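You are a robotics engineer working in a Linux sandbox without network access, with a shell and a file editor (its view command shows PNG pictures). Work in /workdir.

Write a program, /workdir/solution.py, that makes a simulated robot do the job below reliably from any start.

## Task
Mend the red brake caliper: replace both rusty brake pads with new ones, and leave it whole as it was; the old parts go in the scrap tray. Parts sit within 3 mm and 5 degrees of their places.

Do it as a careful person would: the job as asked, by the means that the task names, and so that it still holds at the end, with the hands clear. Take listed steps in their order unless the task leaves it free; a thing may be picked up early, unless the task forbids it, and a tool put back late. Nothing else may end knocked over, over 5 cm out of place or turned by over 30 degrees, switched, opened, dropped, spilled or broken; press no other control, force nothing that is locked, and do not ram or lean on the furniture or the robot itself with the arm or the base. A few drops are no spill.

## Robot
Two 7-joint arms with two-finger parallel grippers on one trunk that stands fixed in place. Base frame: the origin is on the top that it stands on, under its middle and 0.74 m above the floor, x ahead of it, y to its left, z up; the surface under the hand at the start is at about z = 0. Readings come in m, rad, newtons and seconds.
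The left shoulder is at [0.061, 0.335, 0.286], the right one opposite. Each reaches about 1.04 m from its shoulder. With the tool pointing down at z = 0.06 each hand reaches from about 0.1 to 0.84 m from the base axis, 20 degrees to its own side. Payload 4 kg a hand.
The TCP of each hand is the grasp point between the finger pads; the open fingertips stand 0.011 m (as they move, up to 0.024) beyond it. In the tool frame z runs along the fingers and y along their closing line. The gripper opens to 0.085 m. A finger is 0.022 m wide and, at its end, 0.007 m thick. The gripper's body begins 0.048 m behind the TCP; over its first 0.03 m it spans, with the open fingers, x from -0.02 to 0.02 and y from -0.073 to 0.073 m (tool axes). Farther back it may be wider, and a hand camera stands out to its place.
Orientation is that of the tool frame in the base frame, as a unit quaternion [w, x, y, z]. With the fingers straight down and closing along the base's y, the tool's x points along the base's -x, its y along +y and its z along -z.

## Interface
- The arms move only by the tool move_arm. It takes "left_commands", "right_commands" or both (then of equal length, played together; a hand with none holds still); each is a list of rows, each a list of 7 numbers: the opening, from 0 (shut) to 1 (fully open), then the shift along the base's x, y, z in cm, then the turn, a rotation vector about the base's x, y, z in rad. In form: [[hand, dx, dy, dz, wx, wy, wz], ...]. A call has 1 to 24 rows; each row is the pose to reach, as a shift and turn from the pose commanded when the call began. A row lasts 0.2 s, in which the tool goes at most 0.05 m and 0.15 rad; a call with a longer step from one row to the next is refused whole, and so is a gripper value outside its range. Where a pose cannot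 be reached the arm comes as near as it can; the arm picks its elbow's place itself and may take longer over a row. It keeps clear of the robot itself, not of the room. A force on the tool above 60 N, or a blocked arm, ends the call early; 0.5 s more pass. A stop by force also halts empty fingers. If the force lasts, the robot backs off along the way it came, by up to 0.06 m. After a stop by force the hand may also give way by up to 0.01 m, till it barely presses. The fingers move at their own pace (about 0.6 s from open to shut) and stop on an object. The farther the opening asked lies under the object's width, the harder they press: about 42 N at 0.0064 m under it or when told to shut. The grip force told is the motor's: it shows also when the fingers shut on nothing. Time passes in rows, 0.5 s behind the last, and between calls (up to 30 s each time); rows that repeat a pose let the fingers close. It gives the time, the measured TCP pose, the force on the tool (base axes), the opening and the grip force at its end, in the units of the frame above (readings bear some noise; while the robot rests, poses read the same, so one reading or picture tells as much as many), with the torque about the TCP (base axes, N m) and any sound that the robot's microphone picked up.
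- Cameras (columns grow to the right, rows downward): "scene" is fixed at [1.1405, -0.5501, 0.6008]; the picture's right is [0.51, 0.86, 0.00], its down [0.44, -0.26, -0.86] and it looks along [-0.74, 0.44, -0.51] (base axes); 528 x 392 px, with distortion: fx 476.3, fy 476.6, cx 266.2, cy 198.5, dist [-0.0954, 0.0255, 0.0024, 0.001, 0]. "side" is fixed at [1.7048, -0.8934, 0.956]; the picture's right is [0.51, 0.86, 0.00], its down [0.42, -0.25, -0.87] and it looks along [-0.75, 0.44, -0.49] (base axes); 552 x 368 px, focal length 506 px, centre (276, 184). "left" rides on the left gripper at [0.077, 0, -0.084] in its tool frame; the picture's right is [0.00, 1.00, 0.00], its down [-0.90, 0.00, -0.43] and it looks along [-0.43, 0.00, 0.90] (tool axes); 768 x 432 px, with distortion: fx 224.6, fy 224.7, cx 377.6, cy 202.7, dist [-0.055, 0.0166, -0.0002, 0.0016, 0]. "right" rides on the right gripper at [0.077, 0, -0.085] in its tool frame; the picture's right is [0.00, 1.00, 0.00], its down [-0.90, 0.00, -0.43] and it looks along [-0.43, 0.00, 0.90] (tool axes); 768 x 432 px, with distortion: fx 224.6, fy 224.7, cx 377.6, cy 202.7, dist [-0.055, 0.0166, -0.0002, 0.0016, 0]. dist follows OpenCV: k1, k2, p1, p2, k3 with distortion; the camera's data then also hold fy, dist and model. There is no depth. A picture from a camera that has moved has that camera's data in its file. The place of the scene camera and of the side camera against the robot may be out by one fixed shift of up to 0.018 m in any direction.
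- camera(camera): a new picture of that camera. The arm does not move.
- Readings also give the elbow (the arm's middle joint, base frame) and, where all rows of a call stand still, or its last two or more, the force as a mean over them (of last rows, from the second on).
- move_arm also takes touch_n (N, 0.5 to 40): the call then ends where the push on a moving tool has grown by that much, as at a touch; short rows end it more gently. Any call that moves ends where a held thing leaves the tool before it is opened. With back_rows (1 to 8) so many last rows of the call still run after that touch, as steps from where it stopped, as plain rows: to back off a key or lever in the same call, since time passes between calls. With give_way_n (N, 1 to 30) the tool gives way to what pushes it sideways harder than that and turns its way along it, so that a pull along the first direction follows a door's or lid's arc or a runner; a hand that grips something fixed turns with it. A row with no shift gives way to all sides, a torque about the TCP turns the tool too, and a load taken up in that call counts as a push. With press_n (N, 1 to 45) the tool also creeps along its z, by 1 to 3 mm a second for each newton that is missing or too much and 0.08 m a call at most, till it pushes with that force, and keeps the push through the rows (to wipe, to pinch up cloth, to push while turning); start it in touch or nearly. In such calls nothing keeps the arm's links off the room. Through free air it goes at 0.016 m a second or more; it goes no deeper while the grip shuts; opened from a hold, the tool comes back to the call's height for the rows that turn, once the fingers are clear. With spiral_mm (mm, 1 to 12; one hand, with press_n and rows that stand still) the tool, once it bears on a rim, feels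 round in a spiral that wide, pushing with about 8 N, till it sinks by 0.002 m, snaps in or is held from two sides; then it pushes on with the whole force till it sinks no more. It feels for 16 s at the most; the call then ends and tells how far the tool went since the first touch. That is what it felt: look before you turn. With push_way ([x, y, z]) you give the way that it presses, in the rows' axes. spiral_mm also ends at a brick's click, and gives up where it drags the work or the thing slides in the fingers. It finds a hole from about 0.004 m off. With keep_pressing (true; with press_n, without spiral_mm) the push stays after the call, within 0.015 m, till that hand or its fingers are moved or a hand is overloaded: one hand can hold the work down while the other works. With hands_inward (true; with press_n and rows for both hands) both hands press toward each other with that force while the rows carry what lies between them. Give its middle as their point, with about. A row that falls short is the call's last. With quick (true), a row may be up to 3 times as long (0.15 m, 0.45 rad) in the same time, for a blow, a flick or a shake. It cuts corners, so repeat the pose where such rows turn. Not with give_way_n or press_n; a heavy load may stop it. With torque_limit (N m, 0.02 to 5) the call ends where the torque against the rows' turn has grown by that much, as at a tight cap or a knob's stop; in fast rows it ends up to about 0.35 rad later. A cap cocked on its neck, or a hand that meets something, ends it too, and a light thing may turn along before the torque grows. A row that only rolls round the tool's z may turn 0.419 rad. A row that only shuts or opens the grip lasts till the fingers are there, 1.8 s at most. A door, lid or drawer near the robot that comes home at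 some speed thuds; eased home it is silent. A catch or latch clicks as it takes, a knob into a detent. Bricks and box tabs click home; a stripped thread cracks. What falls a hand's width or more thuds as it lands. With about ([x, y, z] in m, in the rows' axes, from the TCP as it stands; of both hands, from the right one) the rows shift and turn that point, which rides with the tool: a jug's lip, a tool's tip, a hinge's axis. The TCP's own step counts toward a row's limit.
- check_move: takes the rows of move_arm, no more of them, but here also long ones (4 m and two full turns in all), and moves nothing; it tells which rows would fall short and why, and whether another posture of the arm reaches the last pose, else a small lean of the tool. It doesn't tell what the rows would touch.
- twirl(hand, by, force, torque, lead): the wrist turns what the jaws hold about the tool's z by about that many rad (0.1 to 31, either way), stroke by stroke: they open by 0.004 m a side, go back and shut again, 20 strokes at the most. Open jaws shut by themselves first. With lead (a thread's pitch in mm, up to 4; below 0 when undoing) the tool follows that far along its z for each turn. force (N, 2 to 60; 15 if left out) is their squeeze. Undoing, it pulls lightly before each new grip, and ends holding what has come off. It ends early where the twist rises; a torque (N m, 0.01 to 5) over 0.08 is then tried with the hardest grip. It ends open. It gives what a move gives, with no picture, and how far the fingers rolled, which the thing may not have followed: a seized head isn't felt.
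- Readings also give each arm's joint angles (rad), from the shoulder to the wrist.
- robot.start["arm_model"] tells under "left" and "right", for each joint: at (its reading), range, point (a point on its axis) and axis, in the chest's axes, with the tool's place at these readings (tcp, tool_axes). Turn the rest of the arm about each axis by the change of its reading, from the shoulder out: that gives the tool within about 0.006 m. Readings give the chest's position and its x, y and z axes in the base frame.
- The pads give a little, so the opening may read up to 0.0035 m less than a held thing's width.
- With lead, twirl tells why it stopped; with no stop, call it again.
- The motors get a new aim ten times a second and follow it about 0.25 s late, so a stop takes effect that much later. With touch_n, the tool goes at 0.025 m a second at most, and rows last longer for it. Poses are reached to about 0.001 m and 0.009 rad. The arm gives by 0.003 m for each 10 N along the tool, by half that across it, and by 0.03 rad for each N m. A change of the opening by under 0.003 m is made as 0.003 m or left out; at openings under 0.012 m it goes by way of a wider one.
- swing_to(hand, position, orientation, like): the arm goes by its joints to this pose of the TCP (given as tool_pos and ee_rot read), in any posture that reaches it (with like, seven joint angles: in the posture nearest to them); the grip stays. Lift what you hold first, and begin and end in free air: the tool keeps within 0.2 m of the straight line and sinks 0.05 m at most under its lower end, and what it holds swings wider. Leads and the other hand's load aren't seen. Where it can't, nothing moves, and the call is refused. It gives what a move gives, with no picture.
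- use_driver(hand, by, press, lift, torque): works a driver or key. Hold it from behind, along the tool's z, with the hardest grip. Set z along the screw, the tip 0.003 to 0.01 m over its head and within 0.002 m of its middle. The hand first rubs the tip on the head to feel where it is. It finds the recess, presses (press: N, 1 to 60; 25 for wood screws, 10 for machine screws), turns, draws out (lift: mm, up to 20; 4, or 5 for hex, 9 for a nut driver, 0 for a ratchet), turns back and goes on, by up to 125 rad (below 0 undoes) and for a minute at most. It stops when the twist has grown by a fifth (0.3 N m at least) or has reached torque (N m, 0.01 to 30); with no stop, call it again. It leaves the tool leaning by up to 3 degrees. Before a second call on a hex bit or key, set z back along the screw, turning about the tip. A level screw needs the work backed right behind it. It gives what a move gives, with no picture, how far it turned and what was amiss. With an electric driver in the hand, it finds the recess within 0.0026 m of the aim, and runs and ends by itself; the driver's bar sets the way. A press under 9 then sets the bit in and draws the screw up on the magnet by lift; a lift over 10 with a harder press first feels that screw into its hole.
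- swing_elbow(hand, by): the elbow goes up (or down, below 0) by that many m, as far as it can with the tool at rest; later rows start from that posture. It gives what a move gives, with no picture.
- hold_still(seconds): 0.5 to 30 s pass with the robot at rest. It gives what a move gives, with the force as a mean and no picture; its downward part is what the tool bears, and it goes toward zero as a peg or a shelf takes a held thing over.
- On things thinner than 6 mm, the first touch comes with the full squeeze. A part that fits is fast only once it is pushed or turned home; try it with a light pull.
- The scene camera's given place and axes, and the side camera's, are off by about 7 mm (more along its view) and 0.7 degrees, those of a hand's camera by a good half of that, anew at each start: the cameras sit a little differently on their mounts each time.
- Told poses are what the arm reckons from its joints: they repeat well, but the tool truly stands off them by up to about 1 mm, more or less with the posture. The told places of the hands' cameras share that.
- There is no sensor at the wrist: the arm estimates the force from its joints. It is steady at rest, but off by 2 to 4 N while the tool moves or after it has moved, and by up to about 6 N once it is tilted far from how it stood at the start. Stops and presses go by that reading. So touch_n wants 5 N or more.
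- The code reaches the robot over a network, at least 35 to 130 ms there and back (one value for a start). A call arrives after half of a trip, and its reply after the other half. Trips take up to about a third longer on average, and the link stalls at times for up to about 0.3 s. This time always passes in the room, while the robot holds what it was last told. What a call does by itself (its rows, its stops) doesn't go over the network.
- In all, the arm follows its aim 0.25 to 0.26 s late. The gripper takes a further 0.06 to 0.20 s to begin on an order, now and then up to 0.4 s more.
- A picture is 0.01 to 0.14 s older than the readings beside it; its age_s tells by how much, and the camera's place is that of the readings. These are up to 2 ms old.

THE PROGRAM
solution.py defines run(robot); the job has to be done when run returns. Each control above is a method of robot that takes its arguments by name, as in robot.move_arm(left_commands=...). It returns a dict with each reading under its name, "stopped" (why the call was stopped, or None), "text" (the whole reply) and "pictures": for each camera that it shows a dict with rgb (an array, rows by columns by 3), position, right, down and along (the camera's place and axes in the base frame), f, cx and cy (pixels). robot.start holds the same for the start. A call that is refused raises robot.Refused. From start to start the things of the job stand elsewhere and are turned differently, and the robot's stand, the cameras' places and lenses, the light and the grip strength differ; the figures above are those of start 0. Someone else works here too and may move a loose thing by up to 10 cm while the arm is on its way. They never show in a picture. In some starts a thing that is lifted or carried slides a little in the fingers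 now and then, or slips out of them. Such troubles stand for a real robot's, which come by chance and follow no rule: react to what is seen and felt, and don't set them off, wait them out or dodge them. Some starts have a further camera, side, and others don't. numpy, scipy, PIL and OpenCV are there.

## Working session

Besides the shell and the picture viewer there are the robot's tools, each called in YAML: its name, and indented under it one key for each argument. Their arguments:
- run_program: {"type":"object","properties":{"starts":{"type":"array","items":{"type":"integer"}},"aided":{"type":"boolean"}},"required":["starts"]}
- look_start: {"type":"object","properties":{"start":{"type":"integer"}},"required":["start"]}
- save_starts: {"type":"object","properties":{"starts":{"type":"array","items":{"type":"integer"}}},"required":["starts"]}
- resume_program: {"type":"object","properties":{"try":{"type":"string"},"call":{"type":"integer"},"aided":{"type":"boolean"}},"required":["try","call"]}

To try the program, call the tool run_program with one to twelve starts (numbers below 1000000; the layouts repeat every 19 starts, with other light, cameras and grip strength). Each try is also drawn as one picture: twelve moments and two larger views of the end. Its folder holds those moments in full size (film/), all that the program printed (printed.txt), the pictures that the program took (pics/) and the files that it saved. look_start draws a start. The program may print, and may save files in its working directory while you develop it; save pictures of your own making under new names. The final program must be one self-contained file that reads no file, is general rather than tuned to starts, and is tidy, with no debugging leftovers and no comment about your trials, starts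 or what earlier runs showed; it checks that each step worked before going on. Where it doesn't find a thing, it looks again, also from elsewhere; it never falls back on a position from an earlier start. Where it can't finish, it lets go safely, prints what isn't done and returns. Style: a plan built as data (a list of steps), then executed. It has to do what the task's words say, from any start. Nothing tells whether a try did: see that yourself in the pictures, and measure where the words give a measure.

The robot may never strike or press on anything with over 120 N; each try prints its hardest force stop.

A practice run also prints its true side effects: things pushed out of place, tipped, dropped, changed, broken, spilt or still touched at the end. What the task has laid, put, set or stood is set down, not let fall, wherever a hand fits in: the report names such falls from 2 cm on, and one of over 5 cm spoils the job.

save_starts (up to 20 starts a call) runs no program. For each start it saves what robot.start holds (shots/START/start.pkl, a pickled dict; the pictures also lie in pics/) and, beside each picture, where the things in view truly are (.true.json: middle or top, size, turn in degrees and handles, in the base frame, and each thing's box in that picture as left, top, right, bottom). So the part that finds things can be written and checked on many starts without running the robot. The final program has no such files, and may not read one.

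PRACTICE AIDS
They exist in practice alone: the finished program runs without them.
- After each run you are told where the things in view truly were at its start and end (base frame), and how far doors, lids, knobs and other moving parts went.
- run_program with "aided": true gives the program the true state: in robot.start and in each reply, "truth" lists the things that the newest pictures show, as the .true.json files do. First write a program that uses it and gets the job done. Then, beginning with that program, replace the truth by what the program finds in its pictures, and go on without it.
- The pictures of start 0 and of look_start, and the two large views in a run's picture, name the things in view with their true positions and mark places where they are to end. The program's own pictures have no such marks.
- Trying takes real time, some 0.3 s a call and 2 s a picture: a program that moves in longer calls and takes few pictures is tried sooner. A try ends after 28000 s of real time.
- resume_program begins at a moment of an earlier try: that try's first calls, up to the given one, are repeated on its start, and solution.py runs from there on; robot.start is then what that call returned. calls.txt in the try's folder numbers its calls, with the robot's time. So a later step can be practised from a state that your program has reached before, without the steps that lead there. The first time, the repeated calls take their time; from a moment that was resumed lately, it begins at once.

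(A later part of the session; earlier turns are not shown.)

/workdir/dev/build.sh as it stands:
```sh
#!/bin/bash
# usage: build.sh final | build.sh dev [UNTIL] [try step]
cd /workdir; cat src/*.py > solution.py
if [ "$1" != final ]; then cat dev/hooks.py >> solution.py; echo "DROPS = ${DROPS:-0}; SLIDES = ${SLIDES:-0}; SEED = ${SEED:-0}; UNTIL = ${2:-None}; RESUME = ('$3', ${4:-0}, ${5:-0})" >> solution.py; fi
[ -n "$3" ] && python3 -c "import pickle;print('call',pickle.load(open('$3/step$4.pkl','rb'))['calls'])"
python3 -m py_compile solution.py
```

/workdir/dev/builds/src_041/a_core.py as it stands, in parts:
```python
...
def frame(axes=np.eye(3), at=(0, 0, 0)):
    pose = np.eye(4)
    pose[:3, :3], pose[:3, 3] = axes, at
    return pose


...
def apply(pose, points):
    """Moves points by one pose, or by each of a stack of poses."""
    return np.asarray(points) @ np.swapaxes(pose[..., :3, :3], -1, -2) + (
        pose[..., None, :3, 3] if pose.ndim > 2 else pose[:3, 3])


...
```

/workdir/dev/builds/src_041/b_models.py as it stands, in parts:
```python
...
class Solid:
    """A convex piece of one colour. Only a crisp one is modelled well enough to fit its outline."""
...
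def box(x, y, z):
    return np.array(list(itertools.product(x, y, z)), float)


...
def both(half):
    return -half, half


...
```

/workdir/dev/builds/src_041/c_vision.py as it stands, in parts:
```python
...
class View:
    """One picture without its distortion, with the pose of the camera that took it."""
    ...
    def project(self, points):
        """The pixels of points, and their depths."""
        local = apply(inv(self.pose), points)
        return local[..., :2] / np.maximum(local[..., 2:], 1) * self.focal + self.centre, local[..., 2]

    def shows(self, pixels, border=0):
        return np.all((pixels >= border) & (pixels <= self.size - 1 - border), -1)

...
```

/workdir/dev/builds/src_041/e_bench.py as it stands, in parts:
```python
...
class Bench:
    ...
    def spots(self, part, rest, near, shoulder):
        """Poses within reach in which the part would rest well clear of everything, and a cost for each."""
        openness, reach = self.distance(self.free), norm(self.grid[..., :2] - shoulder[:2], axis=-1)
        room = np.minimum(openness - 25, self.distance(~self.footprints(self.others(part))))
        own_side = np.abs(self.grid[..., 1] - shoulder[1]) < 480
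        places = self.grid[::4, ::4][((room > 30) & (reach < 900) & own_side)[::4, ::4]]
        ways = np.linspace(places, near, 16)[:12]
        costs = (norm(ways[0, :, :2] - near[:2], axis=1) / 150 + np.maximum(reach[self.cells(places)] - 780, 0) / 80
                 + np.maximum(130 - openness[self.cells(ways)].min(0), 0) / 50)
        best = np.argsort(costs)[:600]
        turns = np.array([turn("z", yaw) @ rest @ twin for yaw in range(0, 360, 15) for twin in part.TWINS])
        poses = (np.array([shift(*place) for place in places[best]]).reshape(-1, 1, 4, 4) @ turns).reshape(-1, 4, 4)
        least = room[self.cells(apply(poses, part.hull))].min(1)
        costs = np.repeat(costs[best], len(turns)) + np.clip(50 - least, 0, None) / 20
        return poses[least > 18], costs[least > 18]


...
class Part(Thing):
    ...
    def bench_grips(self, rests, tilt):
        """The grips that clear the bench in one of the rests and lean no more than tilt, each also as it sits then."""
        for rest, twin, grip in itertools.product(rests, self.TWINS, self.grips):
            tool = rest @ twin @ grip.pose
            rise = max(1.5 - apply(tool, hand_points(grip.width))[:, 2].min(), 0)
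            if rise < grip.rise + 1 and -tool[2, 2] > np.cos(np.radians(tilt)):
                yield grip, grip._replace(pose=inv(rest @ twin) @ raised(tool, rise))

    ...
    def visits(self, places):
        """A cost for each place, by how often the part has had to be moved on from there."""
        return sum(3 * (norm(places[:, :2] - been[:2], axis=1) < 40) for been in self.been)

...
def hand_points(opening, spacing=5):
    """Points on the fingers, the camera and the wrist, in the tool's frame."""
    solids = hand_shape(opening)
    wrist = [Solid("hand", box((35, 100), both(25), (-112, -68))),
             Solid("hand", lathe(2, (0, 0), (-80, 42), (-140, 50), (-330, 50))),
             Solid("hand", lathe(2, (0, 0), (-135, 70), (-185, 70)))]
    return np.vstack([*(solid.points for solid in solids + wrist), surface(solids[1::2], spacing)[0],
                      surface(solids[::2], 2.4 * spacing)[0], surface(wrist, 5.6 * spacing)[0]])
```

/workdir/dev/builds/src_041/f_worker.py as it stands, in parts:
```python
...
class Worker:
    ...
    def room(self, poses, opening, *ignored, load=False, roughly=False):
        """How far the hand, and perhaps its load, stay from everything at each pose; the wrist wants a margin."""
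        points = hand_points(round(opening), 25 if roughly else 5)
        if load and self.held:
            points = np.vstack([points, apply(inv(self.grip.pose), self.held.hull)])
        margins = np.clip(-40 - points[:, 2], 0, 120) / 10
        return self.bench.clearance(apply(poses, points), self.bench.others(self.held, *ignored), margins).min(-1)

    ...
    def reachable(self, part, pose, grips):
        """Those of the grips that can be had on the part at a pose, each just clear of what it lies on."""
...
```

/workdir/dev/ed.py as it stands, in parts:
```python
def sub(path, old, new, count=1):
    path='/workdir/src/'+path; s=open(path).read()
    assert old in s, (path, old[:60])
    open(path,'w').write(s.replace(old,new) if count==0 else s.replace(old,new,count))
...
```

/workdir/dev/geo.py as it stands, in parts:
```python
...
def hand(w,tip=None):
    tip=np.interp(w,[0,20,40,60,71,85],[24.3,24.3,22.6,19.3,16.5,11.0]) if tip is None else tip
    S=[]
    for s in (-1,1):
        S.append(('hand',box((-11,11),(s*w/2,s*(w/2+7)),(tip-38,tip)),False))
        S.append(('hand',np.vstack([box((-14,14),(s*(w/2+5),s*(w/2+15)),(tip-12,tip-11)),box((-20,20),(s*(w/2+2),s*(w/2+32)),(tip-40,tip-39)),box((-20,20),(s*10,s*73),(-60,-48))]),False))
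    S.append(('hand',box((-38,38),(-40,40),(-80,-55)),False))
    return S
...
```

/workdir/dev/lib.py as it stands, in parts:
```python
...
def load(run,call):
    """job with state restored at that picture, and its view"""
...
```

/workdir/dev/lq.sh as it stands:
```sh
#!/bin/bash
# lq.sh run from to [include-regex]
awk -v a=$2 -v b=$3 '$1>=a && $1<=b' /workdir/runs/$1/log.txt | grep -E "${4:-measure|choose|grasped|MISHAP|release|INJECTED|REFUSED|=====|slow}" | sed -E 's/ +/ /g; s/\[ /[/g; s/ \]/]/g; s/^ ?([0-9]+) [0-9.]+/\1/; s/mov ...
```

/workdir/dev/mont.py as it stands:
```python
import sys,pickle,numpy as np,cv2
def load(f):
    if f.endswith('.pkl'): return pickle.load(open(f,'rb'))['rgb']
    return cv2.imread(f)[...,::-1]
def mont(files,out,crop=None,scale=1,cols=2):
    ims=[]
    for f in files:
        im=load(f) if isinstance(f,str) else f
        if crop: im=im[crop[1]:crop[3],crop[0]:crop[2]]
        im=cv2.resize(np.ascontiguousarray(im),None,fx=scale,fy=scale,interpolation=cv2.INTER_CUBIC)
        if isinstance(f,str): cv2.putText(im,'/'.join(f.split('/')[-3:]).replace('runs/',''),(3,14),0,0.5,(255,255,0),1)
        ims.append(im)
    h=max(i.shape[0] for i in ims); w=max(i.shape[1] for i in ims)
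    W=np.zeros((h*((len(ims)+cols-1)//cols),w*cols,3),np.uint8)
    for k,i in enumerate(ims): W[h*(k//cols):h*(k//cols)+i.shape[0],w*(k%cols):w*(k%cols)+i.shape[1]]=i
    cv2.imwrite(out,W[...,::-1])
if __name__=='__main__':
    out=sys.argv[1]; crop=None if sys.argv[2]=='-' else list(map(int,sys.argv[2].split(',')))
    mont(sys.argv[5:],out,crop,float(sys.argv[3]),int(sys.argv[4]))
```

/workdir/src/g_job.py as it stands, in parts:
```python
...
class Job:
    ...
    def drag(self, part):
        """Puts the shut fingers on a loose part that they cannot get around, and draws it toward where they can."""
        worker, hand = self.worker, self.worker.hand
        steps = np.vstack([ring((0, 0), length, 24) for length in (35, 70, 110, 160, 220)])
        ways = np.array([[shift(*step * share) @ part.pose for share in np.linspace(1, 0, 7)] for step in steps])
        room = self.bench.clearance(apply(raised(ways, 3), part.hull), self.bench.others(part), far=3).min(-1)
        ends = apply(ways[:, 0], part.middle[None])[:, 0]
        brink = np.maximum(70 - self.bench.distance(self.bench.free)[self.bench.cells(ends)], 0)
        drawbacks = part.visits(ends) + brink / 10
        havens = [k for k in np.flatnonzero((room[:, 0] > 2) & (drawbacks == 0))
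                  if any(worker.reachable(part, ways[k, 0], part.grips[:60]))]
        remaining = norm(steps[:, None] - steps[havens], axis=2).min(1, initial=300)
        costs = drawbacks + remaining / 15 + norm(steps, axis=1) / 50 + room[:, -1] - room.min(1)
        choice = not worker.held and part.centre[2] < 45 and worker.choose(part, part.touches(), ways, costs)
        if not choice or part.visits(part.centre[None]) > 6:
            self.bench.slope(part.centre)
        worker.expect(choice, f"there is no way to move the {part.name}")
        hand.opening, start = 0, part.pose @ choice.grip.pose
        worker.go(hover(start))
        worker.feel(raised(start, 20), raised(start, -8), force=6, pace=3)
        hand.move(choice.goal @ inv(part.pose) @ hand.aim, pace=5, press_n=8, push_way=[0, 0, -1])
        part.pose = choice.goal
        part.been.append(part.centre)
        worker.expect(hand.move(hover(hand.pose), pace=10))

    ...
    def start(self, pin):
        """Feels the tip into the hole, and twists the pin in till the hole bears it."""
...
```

```bash
cd /workdir && pkill -f dev/mc.py; python3 - <<'E'
exec(open('/workdir/dev/ed.py').read())
sub('g_job.py','''        drawbacks = part.visits(ends) + brink / 10
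        havens = [k for k in np.flatnonzero((room[:, 0] > 2) & (drawbacks == 0))
                  if any(worker.reachable(part, ways[k, 0], part.grips[:60]))]
        remaining = norm(steps[:, None] - steps[havens], axis=2).min(1, initial=300)
        costs = drawbacks + remaining / 15 + norm(steps, axis=1) / 50 + room[:, -1] - room.min(1)
''','''        drawbacks = part.visits(ends) + brink / 10
        grips = [grip for grip, _ in (*part.bench_grips([part.pose], 18), *part.bench_grips(part.rests[:1], 50))]
        havens = [k for k in np.flatnonzero((room[:, 0] > 2) & (drawbacks == 0))
                  if any(worker.reachable(part, ways[k, 0], grips[:60]))]
        stretch = np.abs(norm(ends[:, :2] - hand.shoulder[:2], axis=1) - 450)
        remaining = norm(steps[:, None] - steps[havens], axis=2).min(1) if havens else stretch
        costs = drawbacks + remaining / 15 + norm(steps, axis=1) / 50 + room[:, -1] - room.min(1)
''')
sub('e_bench.py','''        own_side = np.abs(self.grid[..., 1] - shoulder[1]) < 480
''','''        own_side = (np.abs(self.grid[..., 1] - shoulder[1]) < 480) & (self.grid[..., 0] > shoulder[0] - 100)
''')
E
(timeout 500 python3 dev/mc.py 156,168,12,13 > dev/mc/b0.txt 2>&1 &) ; timeout 500 python3 dev/mc.py 44,157,165,38,20,35,150,4,26 > dev/mc/b1.txt 2>&1; sleep 20; cat dev/mc/b?.txt | cut -c1-170
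```

```text
156 ok A 1002 new_pad [  99 -128] acts 5 drags 3 unr 0 hill 0 views 0 t 68 [[149,-78],[81,-60]]
168 ok A 216 new_pad [  91 -101] acts 4 drags 1 unr 1 hill 0 views 0 t 17 
12 ok A 1001 new_pad [ 324 -278] acts 4 drags 1 unr 0 hill 0 views 0 t 42 
44 ok B 1004 new_pad [889 218] acts 3 drags 1 unr 0 hill 0 views 0 t 5 
157 ok A 201 new_pad [392  -7] acts 5 drags 2 unr 0 hill 0 views 0 t 37 
165 ok A 1001 new_pad [323 -64] acts 4 drags 1 unr 0 hill 0 views 0 t 11 
38 ok A 212 new_pad [ 238 -303] acts 3 drags 1 unr 0 hill 0 views 0 t 4 
20 ok C 1008 new_pad [267  62] acts 3 drags 1 unr 1 hill 1 views 0 t 5 
35 ok B 206 new_pad [929 126] acts 4 drags 1 unr 0 hill 0 views 0 t 24 
150 ok C 229 old_pad [ 247 -212] acts 3 drags 2 unr 0 hill 0 views 0 t 8 
4 ok A 1005 clip [749 -15] acts 3 drags 1 unr 0 hill 0 views 0 t 10 
26 ok C 1008 new_pad [226 312] acts 4 drags 1 unr 1 hill 0 views 0 t 7 
```

```bash
cd /workdir && cat dev/mc/b0.txt | tail -1 | cut -c1-170; timeout 300 python3 dev/mc.py 156 v | cut -c1-170
```

```text
13 ok C 1008 clip [ 296 -184] acts 3 drags 1 unr 0 hill 1 views 0 t 7 
156 ok A 1002 new_pad [  99 -128] acts 5 drags 3 unr 0 hill 0 views 0 t 67 [[149,-78],[81,-60]]
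fit the first new pad
   grip [ 40.4 -22.2  29.7] w 0 c 1.9 z [-0.3 -0.2 -0.9] goal [119.9 -63.1   0. ] z [-0.3 -0.2 -0.9] strain 0.0 0.8s
   grip [ 40.4 -18.7  33. ] w 0 c 1.9 z [-0.3  0.  -0.9] goal [ 52.3 -45.    0. ] z [-0.3  0.  -0.9] strain 0.0 1.2s
   grip [40.4 10.6 51. ] w 0 c 2.2 z [-0.3  0.  -0.9] goal [112.9 -10.    0. ] z [-0.3  0.  -0.9] strain 0.0 1.0s
   grip [19.3  0.  37. ] w 76 c 1.5 z [-0.4  0.2 -0.9] goal [618.1 -72.8   0. ] z [-0.2  0.9 -0.4] strain 0.0 0.2s
   grip [ 7.5  0.  57. ] w 15 c 0.0 z [ 0. -0. -1.] goal [ 495.8 -134.6   40. ] z [-0.  0. -1.] strain 0.0 0.0s
cpu 67 330 first_new_pad 435.0 37.0
```

```bash
cd /workdir && (nohup python3 dev/mc.py 0 130 > dev/mc/c0.txt 2>&1 &) ; (nohup python3 dev/mc.py 150 280 > dev/mc/c1.txt 2>&1 &) ; python3 - <<'E'
import pickle,glob,numpy as np
for r in ('042_start1002','042_start1005','040_start207','040_start216'):
    last={}
    for f in sorted(glob.glob(f'/workdir/runs/{r}/v/*.pkl')):
        for t in pickle.load(open(f,'rb'))['truth']:
            if t['name'] in ('scrap tray','leaflet'):
                c=1e3*np.array(t['centre'])
                if t['name'] in last and np.linalg.norm(c-last[t['name']][0])>0.8: print(r,t['name'],last[t['name']][1],f[-8:-4],(c-last[t['name']][0]).round(1))
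                last[t['name']]=c,f[-8:-4]
E
```

```text
042_start1002 scrap tray 0028 0051 [-4. -7.  0.]
042_start1005 scrap tray 0028 0049 [-1. -4.  0.]
042_start1005 scrap tray 0336 0346 [1. 0. 0.]
040_start207 scrap tray 0028 0052 [ 1. -6.  0.]
040_start207 leaflet 0304 0325 [-2.  4.  0.]
040_start216 scrap tray 0435 0449 [-1. -3.  0.]
```

```bash
cd /workdir && for r in 042_start1002 042_start1005 040_start207; do W=200 dev/lq.sh $r 27 52 'choose|release|!|measure'; done; ls runs/042_start1002/film | head -20; grep -n "^4[0-9] " runs/042_start1002/calls.txt | tr '\n' ';'
```

```text
28 measure clip True [428 -134 106] ypr [0.2 0. 0.] seat [0. 0. 0.] err [-0.2 0.2 -0.] ty 0.0 tilt 0
28 choose grip [-9.5 0. 24] [5. 0. -8.7] w 20 cost 0.08 goal [760 -20 3.] tool z [4.3 7.5 -5.]
38 ! [419 -134 200] [0.1 3.3 -2.4] heard: pop
43 ! [748 -40 23] [-2.2 3. 0.7] touch 6
45 ! [748 -41 22] [-1.8 1.9 0.9] touch 6
45 release clip [760 -19 13] ypr [-129 89 -9.2] [-1.8 1.9 0.9]
28 measure clip True [428 -135 106] ypr [0.1 0. 0.] seat [-0. 0. 0.] err [-0.5 -0.2 0.] ty 0.0 tilt 0
28 choose grip [-9.5 0. 24] [5. 0. -8.7] w 20 cost 0.09 goal [680 -40 3.] tool z [0. 8.7 -5.]
37 ! [418 -135 201] [0.3 1.4 0.1] heard: pop
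42 ! [680 -63 25] [2.7 2.8 0.8] touch 6
44 ! [679 -64 25] [1.3 2. 0.6] touch 6
44 release clip [679 -40 16] ypr [-99 89 -9.3] [1.3 2. 0.6]
51 measure clip True [678 -40 3.1] ypr [-87 90 0.] err [-1. -0.3 0.1] ty -87 tilt 90
28 measure clip True [428 -135 106] ypr [0.3 0. 0.] seat [0. 0. 0.] err [-0.8 -0.3 -0.] ty 0.0 tilt 0
28 choose grip [-9.5 0. 24] [5. -0. -8.7] w 20 cost 0.09 goal [680 -40 3.] tool z [0. 8.7 -5.]
40 ! [418 -135 200] [-0.6 -1.1 -0.1] heard: pop
45 ! [680 -64 24] [-1. 0. 2.] touch 6
47 ! [679 -64 24] [-0.3 -0.3 2.1] touch 6
47 release clip [679 -40 14] ypr [-83 89 6.3] [-0.3 -0.3 2.1]
00_0s.png
01_54s.png
02_112s.png
03_184s.png
04_294s.png
05_452s.png
06_746s.png
07_921s.png
08_1137s.png
09_1405s.png
10_1740s.png
11_2089s.png
40:40 111.7 s move_arm;41:41 116.0 s move_arm;42:42 118.5 s move_arm;43:43 120.4 s move_arm;44:44 121.1 s move_arm;45:45 122.5 s move_arm;46:46 123.5 s move_arm;47:47 125.6 s move_arm;48:48 130.7 s move_arm;49:49 135.4 s move_arm;
```

```bash
cd /workdir && for r in runs/042_* runs/040_*; do echo -n "$(basename $r | cut -c10-) "; W=200 dev/lq.sh $(basename $r) 20 70 'choose|release' | head -2 | sed -E 's/.*goal/goal/; s/ypr.*//; s/^[0-9]+ release clip//' | tr '\n' ' '; echo; done; python3 -c "
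import cv2
im=cv2.imread('/workdir/runs/042_start1002/film/02_112s.png'); print(im.shape); cv2.imwrite('/tmp/z.png',cv2.resize(im[60:260,250:500],None,fx=3.5,fy=3.5,interpolation=cv2.INTER_CUBIC))"
```

```text
1000 goal [680 300 3.] tool z [8.7 0. -5.]  [680 299 11]  
1001 goal [660 -280 3.] tool z [8.4 2.2 -5.]  [660 -280 12]  
1002 goal [760 -20 3.] tool z [4.3 7.5 -5.]  [760 -19 13]  
1003 goal [560 -320 3.] tool z [-2.2 8.4 -5.]  [560 -320 11]  
1004 goal [840 280 3.] tool z [8.7 0. -5.]  [839 279 12]  
1005 goal [680 -40 3.] tool z [0. 8.7 -5.]  [679 -40 16]  
1006 goal [680 300 3.] tool z [8.7 0. -5.]  [679 300 12]  
1007 goal [660 -260 3.] tool z [8.4 2.2 -5.]  [659 -260 11]  
1008 goal [440 -580 3.] tool z [2.2 -8.4 -5.]  [440 -580 12]  
1009 goal [740 -260 3.] tool z [8.4 2.2 -5.]  [740 -260 13]  
201 goal [680 -280 3.] tool z [8.4 2.2 -5.]  [680 -279 15]  
203 goal [660 -280 3.] tool z [8.4 2.2 -5.]  [659 -280 12]  
206 goal [700 260 3.] tool z [8.4 -2.2 -5.] 
207 goal [680 -40 3.] tool z [0. 8.7 -5.]  [679 -40 14]  
209 goal [660 -220 3.] tool z [7.5 4.3 -5.]  [660 -219 13]  
211 goal [760 -240 3.] tool z [8.4 2.2 -5.]  [760 -239 12]  
212 goal [640 -280 3.] tool z [8.4 2.2 -5.]  [640 -280 12]  
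213 goal [760 40 3.] tool z [8.4 2.2 -5.]  [760 40 12]  
215 goal [700 260 3.] tool z [8.4 -2.2 -5.]  [700 259 12]  
216 goal [640 -260 3.] tool z [8.4 2.2 -5.]  [641 -259 12]  
224 goal [500 -480 3.] tool z [4.3 -7.5 -5.]  [500 -480 12]  
229 goal [440 -580 3.] tool z [2.2 -8.4 -5.] 
(400, 640, 3)
```

View /tmp/z.png

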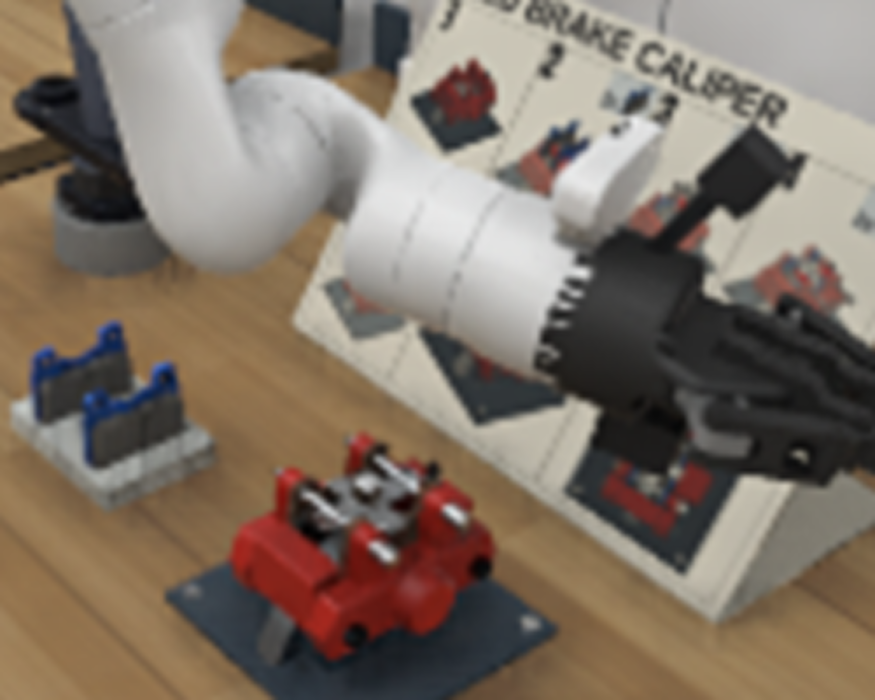

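```bash
cd /workdir && cat > dev/e44.py <<'E'
exec(open('/workdir/dev/lib.py').read())
C=[]
for f in glob.glob('/workdir/shots/*/start.pkl')+glob.glob('/workdir/runs/04*/start.pkl'):
    s=pickle.load(open(f,'rb'))
    for side in ('left','right'):
        w,x,y,z=s[side+'_ee_rot']; T=frame(Rotation.from_quat([x,y,z,w]).as_matrix(),1e3*np.array(s[side+'_tool_pos']))
        for name,p in s['pictures'].items():
            if name==side: continue
            cam=apply(inv(T),1e3*np.array(p['position']))-(0,0,-90)
            if abs(cam[1])/norm(cam)<0.8: continue
            v=View(p); u,d=v.project(apply(T,[(-90,0,-130),(-90,0,-30),(20,0,-130)]))
            if v.shows(u).all() and d.min()>0: C.append((v.focal[0]/d.mean()*(abs(cam[1])/norm(cam))**3,f,side,name,v,T,cam))
C.sort(key=lambda c:-c[0]); ims=[]
for _,f,side,name,v,T,cam in C[:12:3]:
    print(f,side,name,cam.round())
    X,Z=np.meshgrid(np.arange(-130,130,0.8),np.arange(-230,30,0.8)); u=v.project(apply(T,np.stack([X,0*X,Z],-1)))[0].astype(np.float32)
    im=(255*(np.clip(cv2.remap(v.rgb,u,None,cv2.INTER_CUBIC),0,255)/255)**0.6).astype(np.uint8)
    for x in range(-100,101,50):
        for z in range(-200,1,50): cv2.circle(im,(int((x+130)/.8),int((z+230)/.8)),2,(0,255,0),-1)
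    ims.append(im)
cv2.imwrite('/tmp/z.png',np.hstack(ims)[...,::-1])
E
python3 dev/e44.py
```

```text
/workdir/runs/042_start1003/start.pkl right side [ 169. -440. -189.]
/workdir/runs/042_start1009/start.pkl left scene [-376. -773. -368.]
```

View /tmp/z.png

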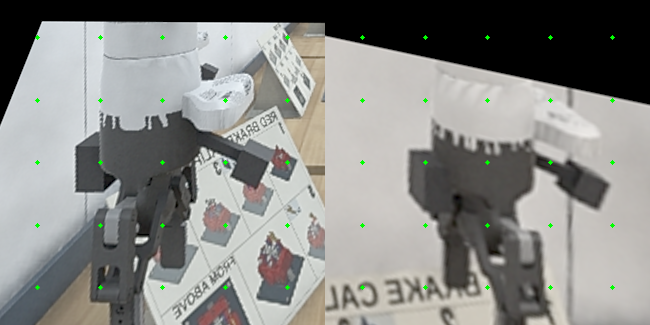

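```bash
cd /workdir && pkill -f dev/mc.py; python3 - <<'E'
exec(open('/workdir/dev/ed.py').read())
sub('e_bench.py','''    """Points on the fingers, the camera and the wrist, in the tool's frame."""''','''    """Points on the fingers, the camera, the box opposite to it and the wrist, in the tool's frame."""''')
sub('e_bench.py','''    wrist = [Solid("hand", box((35, 100), both(25), (-112, -68))),
''','''    wrist = [Solid("hand", box((35, 100), both(25), (-112, -68))),
             Solid("hand", box((-63, -35), both(20), (-118, -78))),
''')
E
cat dev/mockall.sh; (nohup python3 dev/mc.py 0 130 > dev/mc/c0.txt 2>&1 &) ; (nohup python3 dev/mc.py 150 280 > dev/mc/c1.txt 2>&1 &) ; sleep 570; cat dev/mc/c?.txt | wc -l
```

```text
#!/bin/bash
cd /workdir
(timeout 560 python3 -u dev/mock2.py 028_start133 027_start115 027_start116 026_start3 027_start118 026_start5 028_start139 027_start121 026_start8 > /tmp/a.txt 2>&1 & timeout 560 python3 -u dev/mock2.py 026_start9 026_start10 028_start144 027_start126 027_start127 028_start147 026_start15 027_start130 027_start132 > /tmp/b.txt 2>&1; wait)
cat /tmp/a.txt /tmp/b.txt | awk '/^##/{printf "\n%s ",$3} /^[a-z]/{step=$0} /^pull the clip/{getline; if($1=="none"){printf "NONE "; getline}; sub(/.*goal/,""); sub(/ z .*strain/,""); printf "%s",$0} /none|UNREACH|mast|GIVE|views|Error|MISHAP/{printf " | %s: %s %s",substr(step,length(step)-13),$1,substr($2,1,5)} /w 20/&&step~/snap/{printf " | clip c %s",$(NF-17)=="c"?$(NF-16):substr($0,index($0," c ")+3,3)} /^cpu/{printf " | %s",$0}' | sed -E 's/ +/ /g' | cut -c1-260; echo
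69
```

```bash
cd /workdir && sleep 575; cat dev/mc/c?.txt | wc -l
```

```text
137
```

```bash
cd /workdir && sleep 500; cat dev/mc/c?.txt | wc -l;  cat dev/mc/c?.txt | grep -v "ok.*acts [1-5] drags [012] " | cut -c1-170; tail -qn1 dev/mc/c?.txt
```

```text
186
5 FAIL B 1004 clip [769 325] acts 36 drags 0 unr 3 hill 1 views 0 t 73 
10 FAIL B 1006 clip [624 319] acts 36 drags 0 unr 0 hill 1 views 0 t 70 
31 FAIL B 1000 clip [640 283] acts 36 drags 0 unr 0 hill 0 views 0 t 68 
58 FAIL C 229 new_pad [  13 -115] acts 0 drags 4 unr 0 hill 1 views 0 t 12 [[13,-115],[13,-115],[13,-115]]
63 FAIL C 224 spring [ 52 -80] acts 0 drags 4 unr 0 hill 0 views 0 t 12 [[52,-80],[52,-80],[52,-80]]
68 ok C 229 new_pad [ 45 196] acts 6 drags 4 unr 0 hill 1 views 0 t 10 [[45,126],[-15,91],[-40,116]]
75 ok C 1003 new_pad [ 20 207] acts 7 drags 4 unr 0 hill 0 views 0 t 35 [[38,140],[56,72],[-4,107]]
76 FAIL B 1000 clip [737 348] acts 36 drags 0 unr 1 hill 0 views 0 t 73 
79 FAIL B 206 clip [559 299] acts 36 drags 0 unr 2 hill 0 views 0 t 73 
90 FAIL C 1003 new_pad [  66 -139] acts 0 drags 4 unr 0 hill 0 views 0 t 27 [[66,-139],[66,-139],[66,-139]]
98 FAIL B 215 clip [742 287] acts 36 drags 0 unr 0 hill 1 views 0 t 73 
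100 FAIL B 1006 clip [681 280] acts 36 drags 0 unr 1 hill 0 views 0 t 71 
153 FAIL B 1004 clip [802 292] acts 36 drags 0 unr 1 hill 1 views 0 t 74 
156 ok A 1002 new_pad [  99 -128] acts 5 drags 3 unr 0 hill 0 views 0 t 40 [[149,-78],[149,-8]]
174 FAIL B 215 clip [620 243] acts 36 drags 0 unr 0 hill 1 views 0 t 75 
179 FAIL B 206 clip [470 264] acts 36 drags 0 unr 2 hill 0 views 0 t 73 
191 FAIL B 206 clip [343 101] acts 36 drags 0 unr 2 hill 0 views 0 t 74 
205 FAIL B 1000 clip [813 338] acts 36 drags 0 unr 1 hill 0 views 0 t 72 
206 FAIL B 1000 clip [775 333] acts 36 drags 0 unr 1 hill 0 views 0 t 70 
220 FAIL B 1006 clip [702 288] acts 36 drags 0 unr 2 hill 1 views 0 t 70 
223 FAIL B 215 clip [715 333] acts 36 drags 0 unr 0 hill 0 views 0 t 73 
229 FAIL B 1000 clip [700 336] acts 36 drags 0 unr 1 hill 0 views 0 t 70 
103 ok B 1000 new_pad [850  73] acts 3 drags 1 unr 0 hill 0 views 0 t 5 
231 ok A 209 spring [244 -62] acts 1 drags 0 unr 0 hill 0 views 0 t 0 
```

```bash
cd /workdir && pkill -f dev/mc.py; for r in 042_start1000 042_start1004 042_start1006 040_start215 042_start1008 042_start1007; do echo "# $r"; awk '/snap the clip on/{f=1} f' runs/$r/log.txt | grep -E "choose|grasped|!" | head -4 | sed -E 's/ +/ /g' | cut -c1-200; done
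```

```text
# 042_start1000
 676 1277.6 choose grip [17.5 0. 25.9] [-3.4 0. -9.4] w 20 cost 0.86 goal [571.8 136. 106. ] tool z [ 3.4 0. -9.4] q [-0.5 0.5 0. 1.8 0.3 0.5 2.4]
 688 1301.5 grasped clip [655.8 299.7 20.5] w 20.20 q [-0.3 1.2 0.2 2.2 -0.1 -1.5 -0.3]
 689 1302.3 ! move_arm [655.4 299.7 20.3] [0.7 1.1 5. ] touch 15
 696 1324.3 ! move_arm [554.2 135.4 130.9] [1.1 2. 2.5] touch 8 heard: snap
# 042_start1004
 709 1414.3 choose grip [17.5 -0. 25.9] [-3.4 0. -9.4] w 20 cost 0.80 goal [570.8 134.8 106. ] tool z [ 3.4 0. -9.4] q [-0.5 0.5 0. 1.8 0.3 0.5 2.4]
 723 1439.5 grasped clip [815. 279.8 20.6] w 20.10 q [-0.1 1.2 -0.1 1.7 -0.1 -1. 0.1]
 736 1463.6 ! move_arm [554. 134.8 132.5] [0.2 0.8 3.5] touch 8
 738 1466.0 ! move_arm [554.1 134.6 131.6] [ 2.2 -0.5 0.6] touch 8 heard: snap
# 042_start1006
 627 1164.7 choose grip [18.5 0. 25.9] [-3.4 0. -9.4] w 20 cost 0.88 goal [571.6 135.5 106. ] tool z [ 3.4 0. -9.4] q [-0.5 0.5 0. 1.8 0.3 0.5 2.4]
 640 1188.7 grasped clip [652.9 301. 20.8] w 20.00 q [-0.3 1.2 0.3 2.2 -0.1 -1.5 -0.3]
 653 1213.6 ! move_arm [554.5 135.2 137. ] [-2.3 0.4 0.5] touch 8 heard: snap
 655 1215.7 ! move_arm [554.6 135.1 137.1] [ 0.1 -1.4 1.5] touch 8
# 040_start215
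 796 1492.5 choose grip [17.5 -0. 25.9] [-3.4 0. -9.4] w 20 cost 0.80 goal [570.8 136. 106. ] tool z [ 3.4 0. -9.4] q [-0.5 0.5 0. 1.8 0.3 0.5 2.4]
 810 1517.5 grasped clip [676.4 266.7 20.8] w 19.90 q [-0. 1.2 0.1 2.1 0.3 -1.4 -0. ]
 820 1539.8 ! move_arm [553. 135.6 130.7] [0.2 0.7 0.5] touch 8 heard: snap
 822 1542.0 ! move_arm [552.9 135.7 130.5] [-1.1 -0.1 0.4] touch 8
# 042_start1008
 651 1358.5 choose grip [-19.5 -0. 24.5] [ 5. -0. -8.7] w 20 cost 0.05 goal [165.3 -29.6 106. ] tool z [ 0. -5. -8.7] q [ 1.4 0.7 0. 1.7 -0.1 1.3 -0.2]
 665 1387.5 grasped clip [ 434.6 -557.4 22. ] w 20.00 q [ 0.3 1.1 -0.2 2.3 1.3 -0.9 0.3]
 674 1415.1 ! move_arm [165.4 -11. 130.9] [3.7 1.7 1.6] touch 8
 676 1417.4 ! move_arm [165.4 -10.5 131.2] [1.9 0.7 1.6] touch 8
# 042_start1007
 673 1269.4 choose grip [-19.5 -0. 24.5] [ 5. 0. -8.7] w 20 cost 0.08 goal [ 428.6 -135.3 106. ] tool z [ 5. 0. -8.7] q [ 0.8 0.3 0. 2.4 -1.4 0.4 -1. ]
 685 1293.1 grasped clip [ 637.2 -267. 21. ] w 20.00 q [-0.1 1.1 0.1 2.2 -0.2 -1.2 -0.1]
 694 1315.0 ! move_arm [ 410.1 -135.3 130.6] [-2.2 1. 0.4] touch 8 heard: snap
 696 1317.1 ! move_arm [ 410.1 -135.3 130.6] [-3. 0.6 0. ] touch 8
```

```bash
cd /workdir && python3 - <<'E'
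exec(open('/workdir/dev/ed.py').read())
sub('e_bench.py','box((-63, -35), both(20), (-118, -78))','box((-55, -35), both(20), (-112, -98))')
E
(timeout 300 python3 dev/mc.py 5,10,31,76,79,98 > dev/mc/b0.txt 2>&1 &) ; timeout 300 python3 dev/mc.py 100,153,174,179,191,205 > dev/mc/b1.txt 2>&1; sleep 15; cat dev/mc/b?.txt | cut -c1-170
```

```text
5 ok B 1004 clip [769 325] acts 2 drags 0 unr 0 hill 0 views 0 t 8 
10 ok B 1006 clip [624 319] acts 2 drags 0 unr 1 hill 0 views 0 t 25 
31 ok B 1000 clip [640 283] acts 2 drags 0 unr 0 hill 0 views 0 t 17 
76 ok B 1000 clip [737 348] acts 2 drags 0 unr 0 hill 0 views 0 t 18 
79 ok B 206 clip [559 299] acts 2 drags 0 unr 0 hill 0 views 0 t 25 
98 ok B 215 clip [742 287] acts 2 drags 0 unr 0 hill 0 views 0 t 10 
100 ok B 1006 clip [681 280] acts 2 drags 0 unr 1 hill 0 views 0 t 18 
153 ok B 1004 clip [802 292] acts 3 drags 0 unr 0 hill 0 views 0 t 41 
174 ok B 215 clip [620 243] acts 2 drags 0 unr 0 hill 0 views 0 t 6 
179 ok B 206 clip [470 264] acts 2 drags 0 unr 0 hill 0 views 0 t 18 
191 ok B 206 clip [343 101] acts 2 drags 0 unr 0 hill 0 views 0 t 23 
205 ok B 1000 clip [813 338] acts 2 drags 0 unr 0 hill 0 views 0 t 10 
```

```bash
cd /workdir && python3 dev/lint.py; dev/mockall.sh | cut -c1-200
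```

```text
unused def run

0 [ 660. -220. 3.] 0.0 2.4s | first new pad: none 0s | clip c 0.0 | cpu 32 225 clip 620.0 -240.0
1 [ 440. -580. 3.] 0.0 2.5s | second new pad: none 0s | clip c 0.0 | cpu 38 377 second_new_pad 416.0 -20.0
2 [ 760. -240. 3.] 0.0 3.6s | first new pad: none 0s | clip c 0.0 | cpu 26 218 clip 697.0 -155.0
3 [ 640. -280. 3.] 0.0 2.2s | first new pad: none 0s | clip c 0.3 | cpu 30 231 clip 601.0 -232.0
4 [760. 40. 3.] 0.0 3.3s | clip c 0.0 | cpu 28 370 clip 572.0 89.0
5 [ 900. -280. 3.] 0.0 4.8s | clip c 0.0 | cpu 29 250 second_old_pad 747.0 -200.0
6 [840. 280. 3.] 0.0 3.3s | second new pad: none 0s | clip c 0.8 | cpu 32 231 clip 797.0 160.0
7 [ 640. -260. 3.] 0.0 3.0s | first new pad: none 0s | clip c 0.4 | cpu 32 232 clip 596.0 -207.0
8 [ 260. -100. 3.] 0.0 5.0s | second new pad: none 0s | clip c 0.8 | cpu 34 368 clip 560.0 100.0
9 [340. 80. 3.] 0.6 3.9s | second new pad: none 0s | clip c 2.5 | cpu 39 288 clip 483.0 79.0
10 [ 660. -260. 3.] 0.0 1.9s | first new pad: none 0s | clip c 0.1 | cpu 30 230 clip 604.0 -203.0
11 [ 660. -280. 3.] 0.0 2.1s | first new pad: none 0s | clip c 0.1 | cpu 26 229 clip 607.0 -228.0
12 [700. 260. 3.] 0.0 3.1s | second new pad: none 0s | clip c 0.8 | cpu 32 249 clip 673.0 250.0
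13 [ 660. -260. 3.] 0.0 2.2s | first new pad: none 0s | clip c 0.1 | cpu 28 269 first_new_pad 361.0 -81.0
14 [840. -60. 3.] 0.0 4.8s | first new pad: none 0s | clip c 0.0 | cpu 32 376 clip 594.0 64.0
15 [ 500. -480. 3.] 0.0 1.9s | second new pad: none 0s | clip c 0.0 | cpu 43 391 clip 473.0 33.0
16 [800. 260. 3.] 0.0 8.4s | second new pad: none 0s | clip c 0.8 | cpu 33 239 clip 771.0 233.0
18 [680. 300. 3.] 0.0 4.7s | second new pad: none 0s | clip c 0.9 | cpu 26 254 clip 640.0 200.0
```

```bash
cd /workdir && dev/build.sh dev 7 runs/042_start1002 6 350; tail -1 solution.py
```

```text
call 329
DROPS = 0; SLIDES = 0; SEED = 0; UNTIL = 7; RESUME = ('runs/042_start1002', 6, 350)
```

resume_program:
  try: "042_start1002"
  call: 350
  aided: true

```text
start 1002: the program ran to its end; ended at 1171 s after 142 calls; force stops 0; side effects: none; picture: runs/043_start1002/film.png
truly, at the start (base frame, m): new brake pad middle [0.198, -0.155, 0.036], turned 0.0 degrees; new brake pad middle [0.262, -0.155, 0.036], turned 0.0 degrees; cross spring middle [0.47, -0.135, 0.095], turned 0.0 degrees; pad pin middle [0.472, -0.162, 0.096], turned -92.0 degrees; pad pin middle [0.472, -0.108, 0.096], turned -92.0 degrees; pin clip middle [0.429, -0.135, 0.106], turned 0.0 degrees; rusty brake pad middle [0.448, -0.135, 0.072], turned 0.0 degrees; rusty brake pad middle [0.492, -0.135, 0.072], turned 180.0 degrees; scrap top [0.678, -0.209, 0.004], turned -26.0 degrees; leaflet middle [0.4, 0.131, 0.133], turned -1.0 degrees; scrap tray middle [0.678, -0.209, 0.015], turned -26.0 degrees
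truly, at the end (base frame, m): new brake pad middle [0.489, -0.135, 0.072], turned -180.0 degrees; new brake pad middle [0.262, -0.155, 0.036], turned 0.0 degrees; cross spring middle [0.721, -0.08, 0.012], turned -30.0 degrees; pad pin middle [0.339, -0.2, 0.004], turned -3.0 degrees; pad pin middle [0.478, -0.281, 0.004], turned -82.0 degrees; pin clip middle [0.674, -0.011, 0.003], turned -110.0 degrees; rusty brake pad middle [0.643, -0.209, 0.013], turned 155.0 degrees; rusty brake pad middle [0.709, -0.211, 0.008], turned 72.0 degrees; scrap top [0.674, -0.216, 0.004], turned -25.0 degrees; leaflet middle [0.4, 0.131, 0.133], turned -1.0 degrees; scrap tray middle [0.674, -0.216, 0.015], turned -25.0 degrees
Both pads are replaced and the caliper is whole again.
```

```bash
cd /workdir && W=120 dev/lq.sh 043_start1002 330 600 | grep -v "choose: none" | head -24; DROPS=0.3 SLIDES=0.15 SEED=5 dev/build.sh dev None; tail -1 solution.py
```

```text
350 ===== fit the new pad cpu 0.81 pics 0
358 measure new pad True [121 -161 7.4] ypr [-1.5 -90 0.] err [-1. -0.1 -0.6] ty -3.0 tilt 90
358 choose grip [36 15 26] [-7.9 -0.2 6.2] w 0 cost 2.89 goal [153 -52 -0.1] tool z [-6.2 0. -7.9]
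373 measure new pad True [120 -52 7.5] ypr [-1.4 -90 0.] err [-0.4 0.4 -0.5] ty -3.0 tilt 90
373 slow pair 31
373 choose grip [40 -14 15] [-9.4 -0.1 3.4] w 0 cost 1.90 goal [223 -53 -0.] tool z [-3.4 -0. -9.4]
381 slow put_aside 44
381 slow fit 44
386 measure new pad True [190 -52 7.5] ypr [-2. -90 0.] err [-0.3 1. -0.5] ty -4.0 tilt 90
386 slow pair 13
386 slow pair 34
386 choose grip [42 -14 24] [-10 -0. -0.] w 0 cost 0.99 goal [290 -35 0.] tool z [-0. 0. -10]
393 slow put_aside 51
393 slow fit 51
400 measure new pad True [256 -33 7.6] ypr [-2.4 -90 0.] err [0.1 0.4 -0.4] ty -4.0 tilt 90
400 slow pair 13
400 slow pair 46
400 choose grip [42 -14 24] [-10 -0. 0.] w 0 cost 0.90 goal [349 -69 0.1] tool z [-0. 0. -10]
407 slow put_aside 63
407 slow fit 63
411 measure new pad True [317 -66 7.4] ypr [-2.6 -90 0.] err [-0.4 0.2 -0.6] ty -4.0 tilt 90
411 choose grip [19 0. 37] [-9.1 -0. -4.2] w 76 cost 1.87 goal [851 -108 0.] tool z [4.1 -1.1 -9.1]
422 grasped new pad [312 -66 17] w 76
430 release new pad [820 -100 7.9] ypr [145 -89 -160] [0.5 0.2 -2.5]
DROPS = 0.3; SLIDES = 0.15; SEED = 5; UNTIL = None; RESUME = ('', 0, 0)
```

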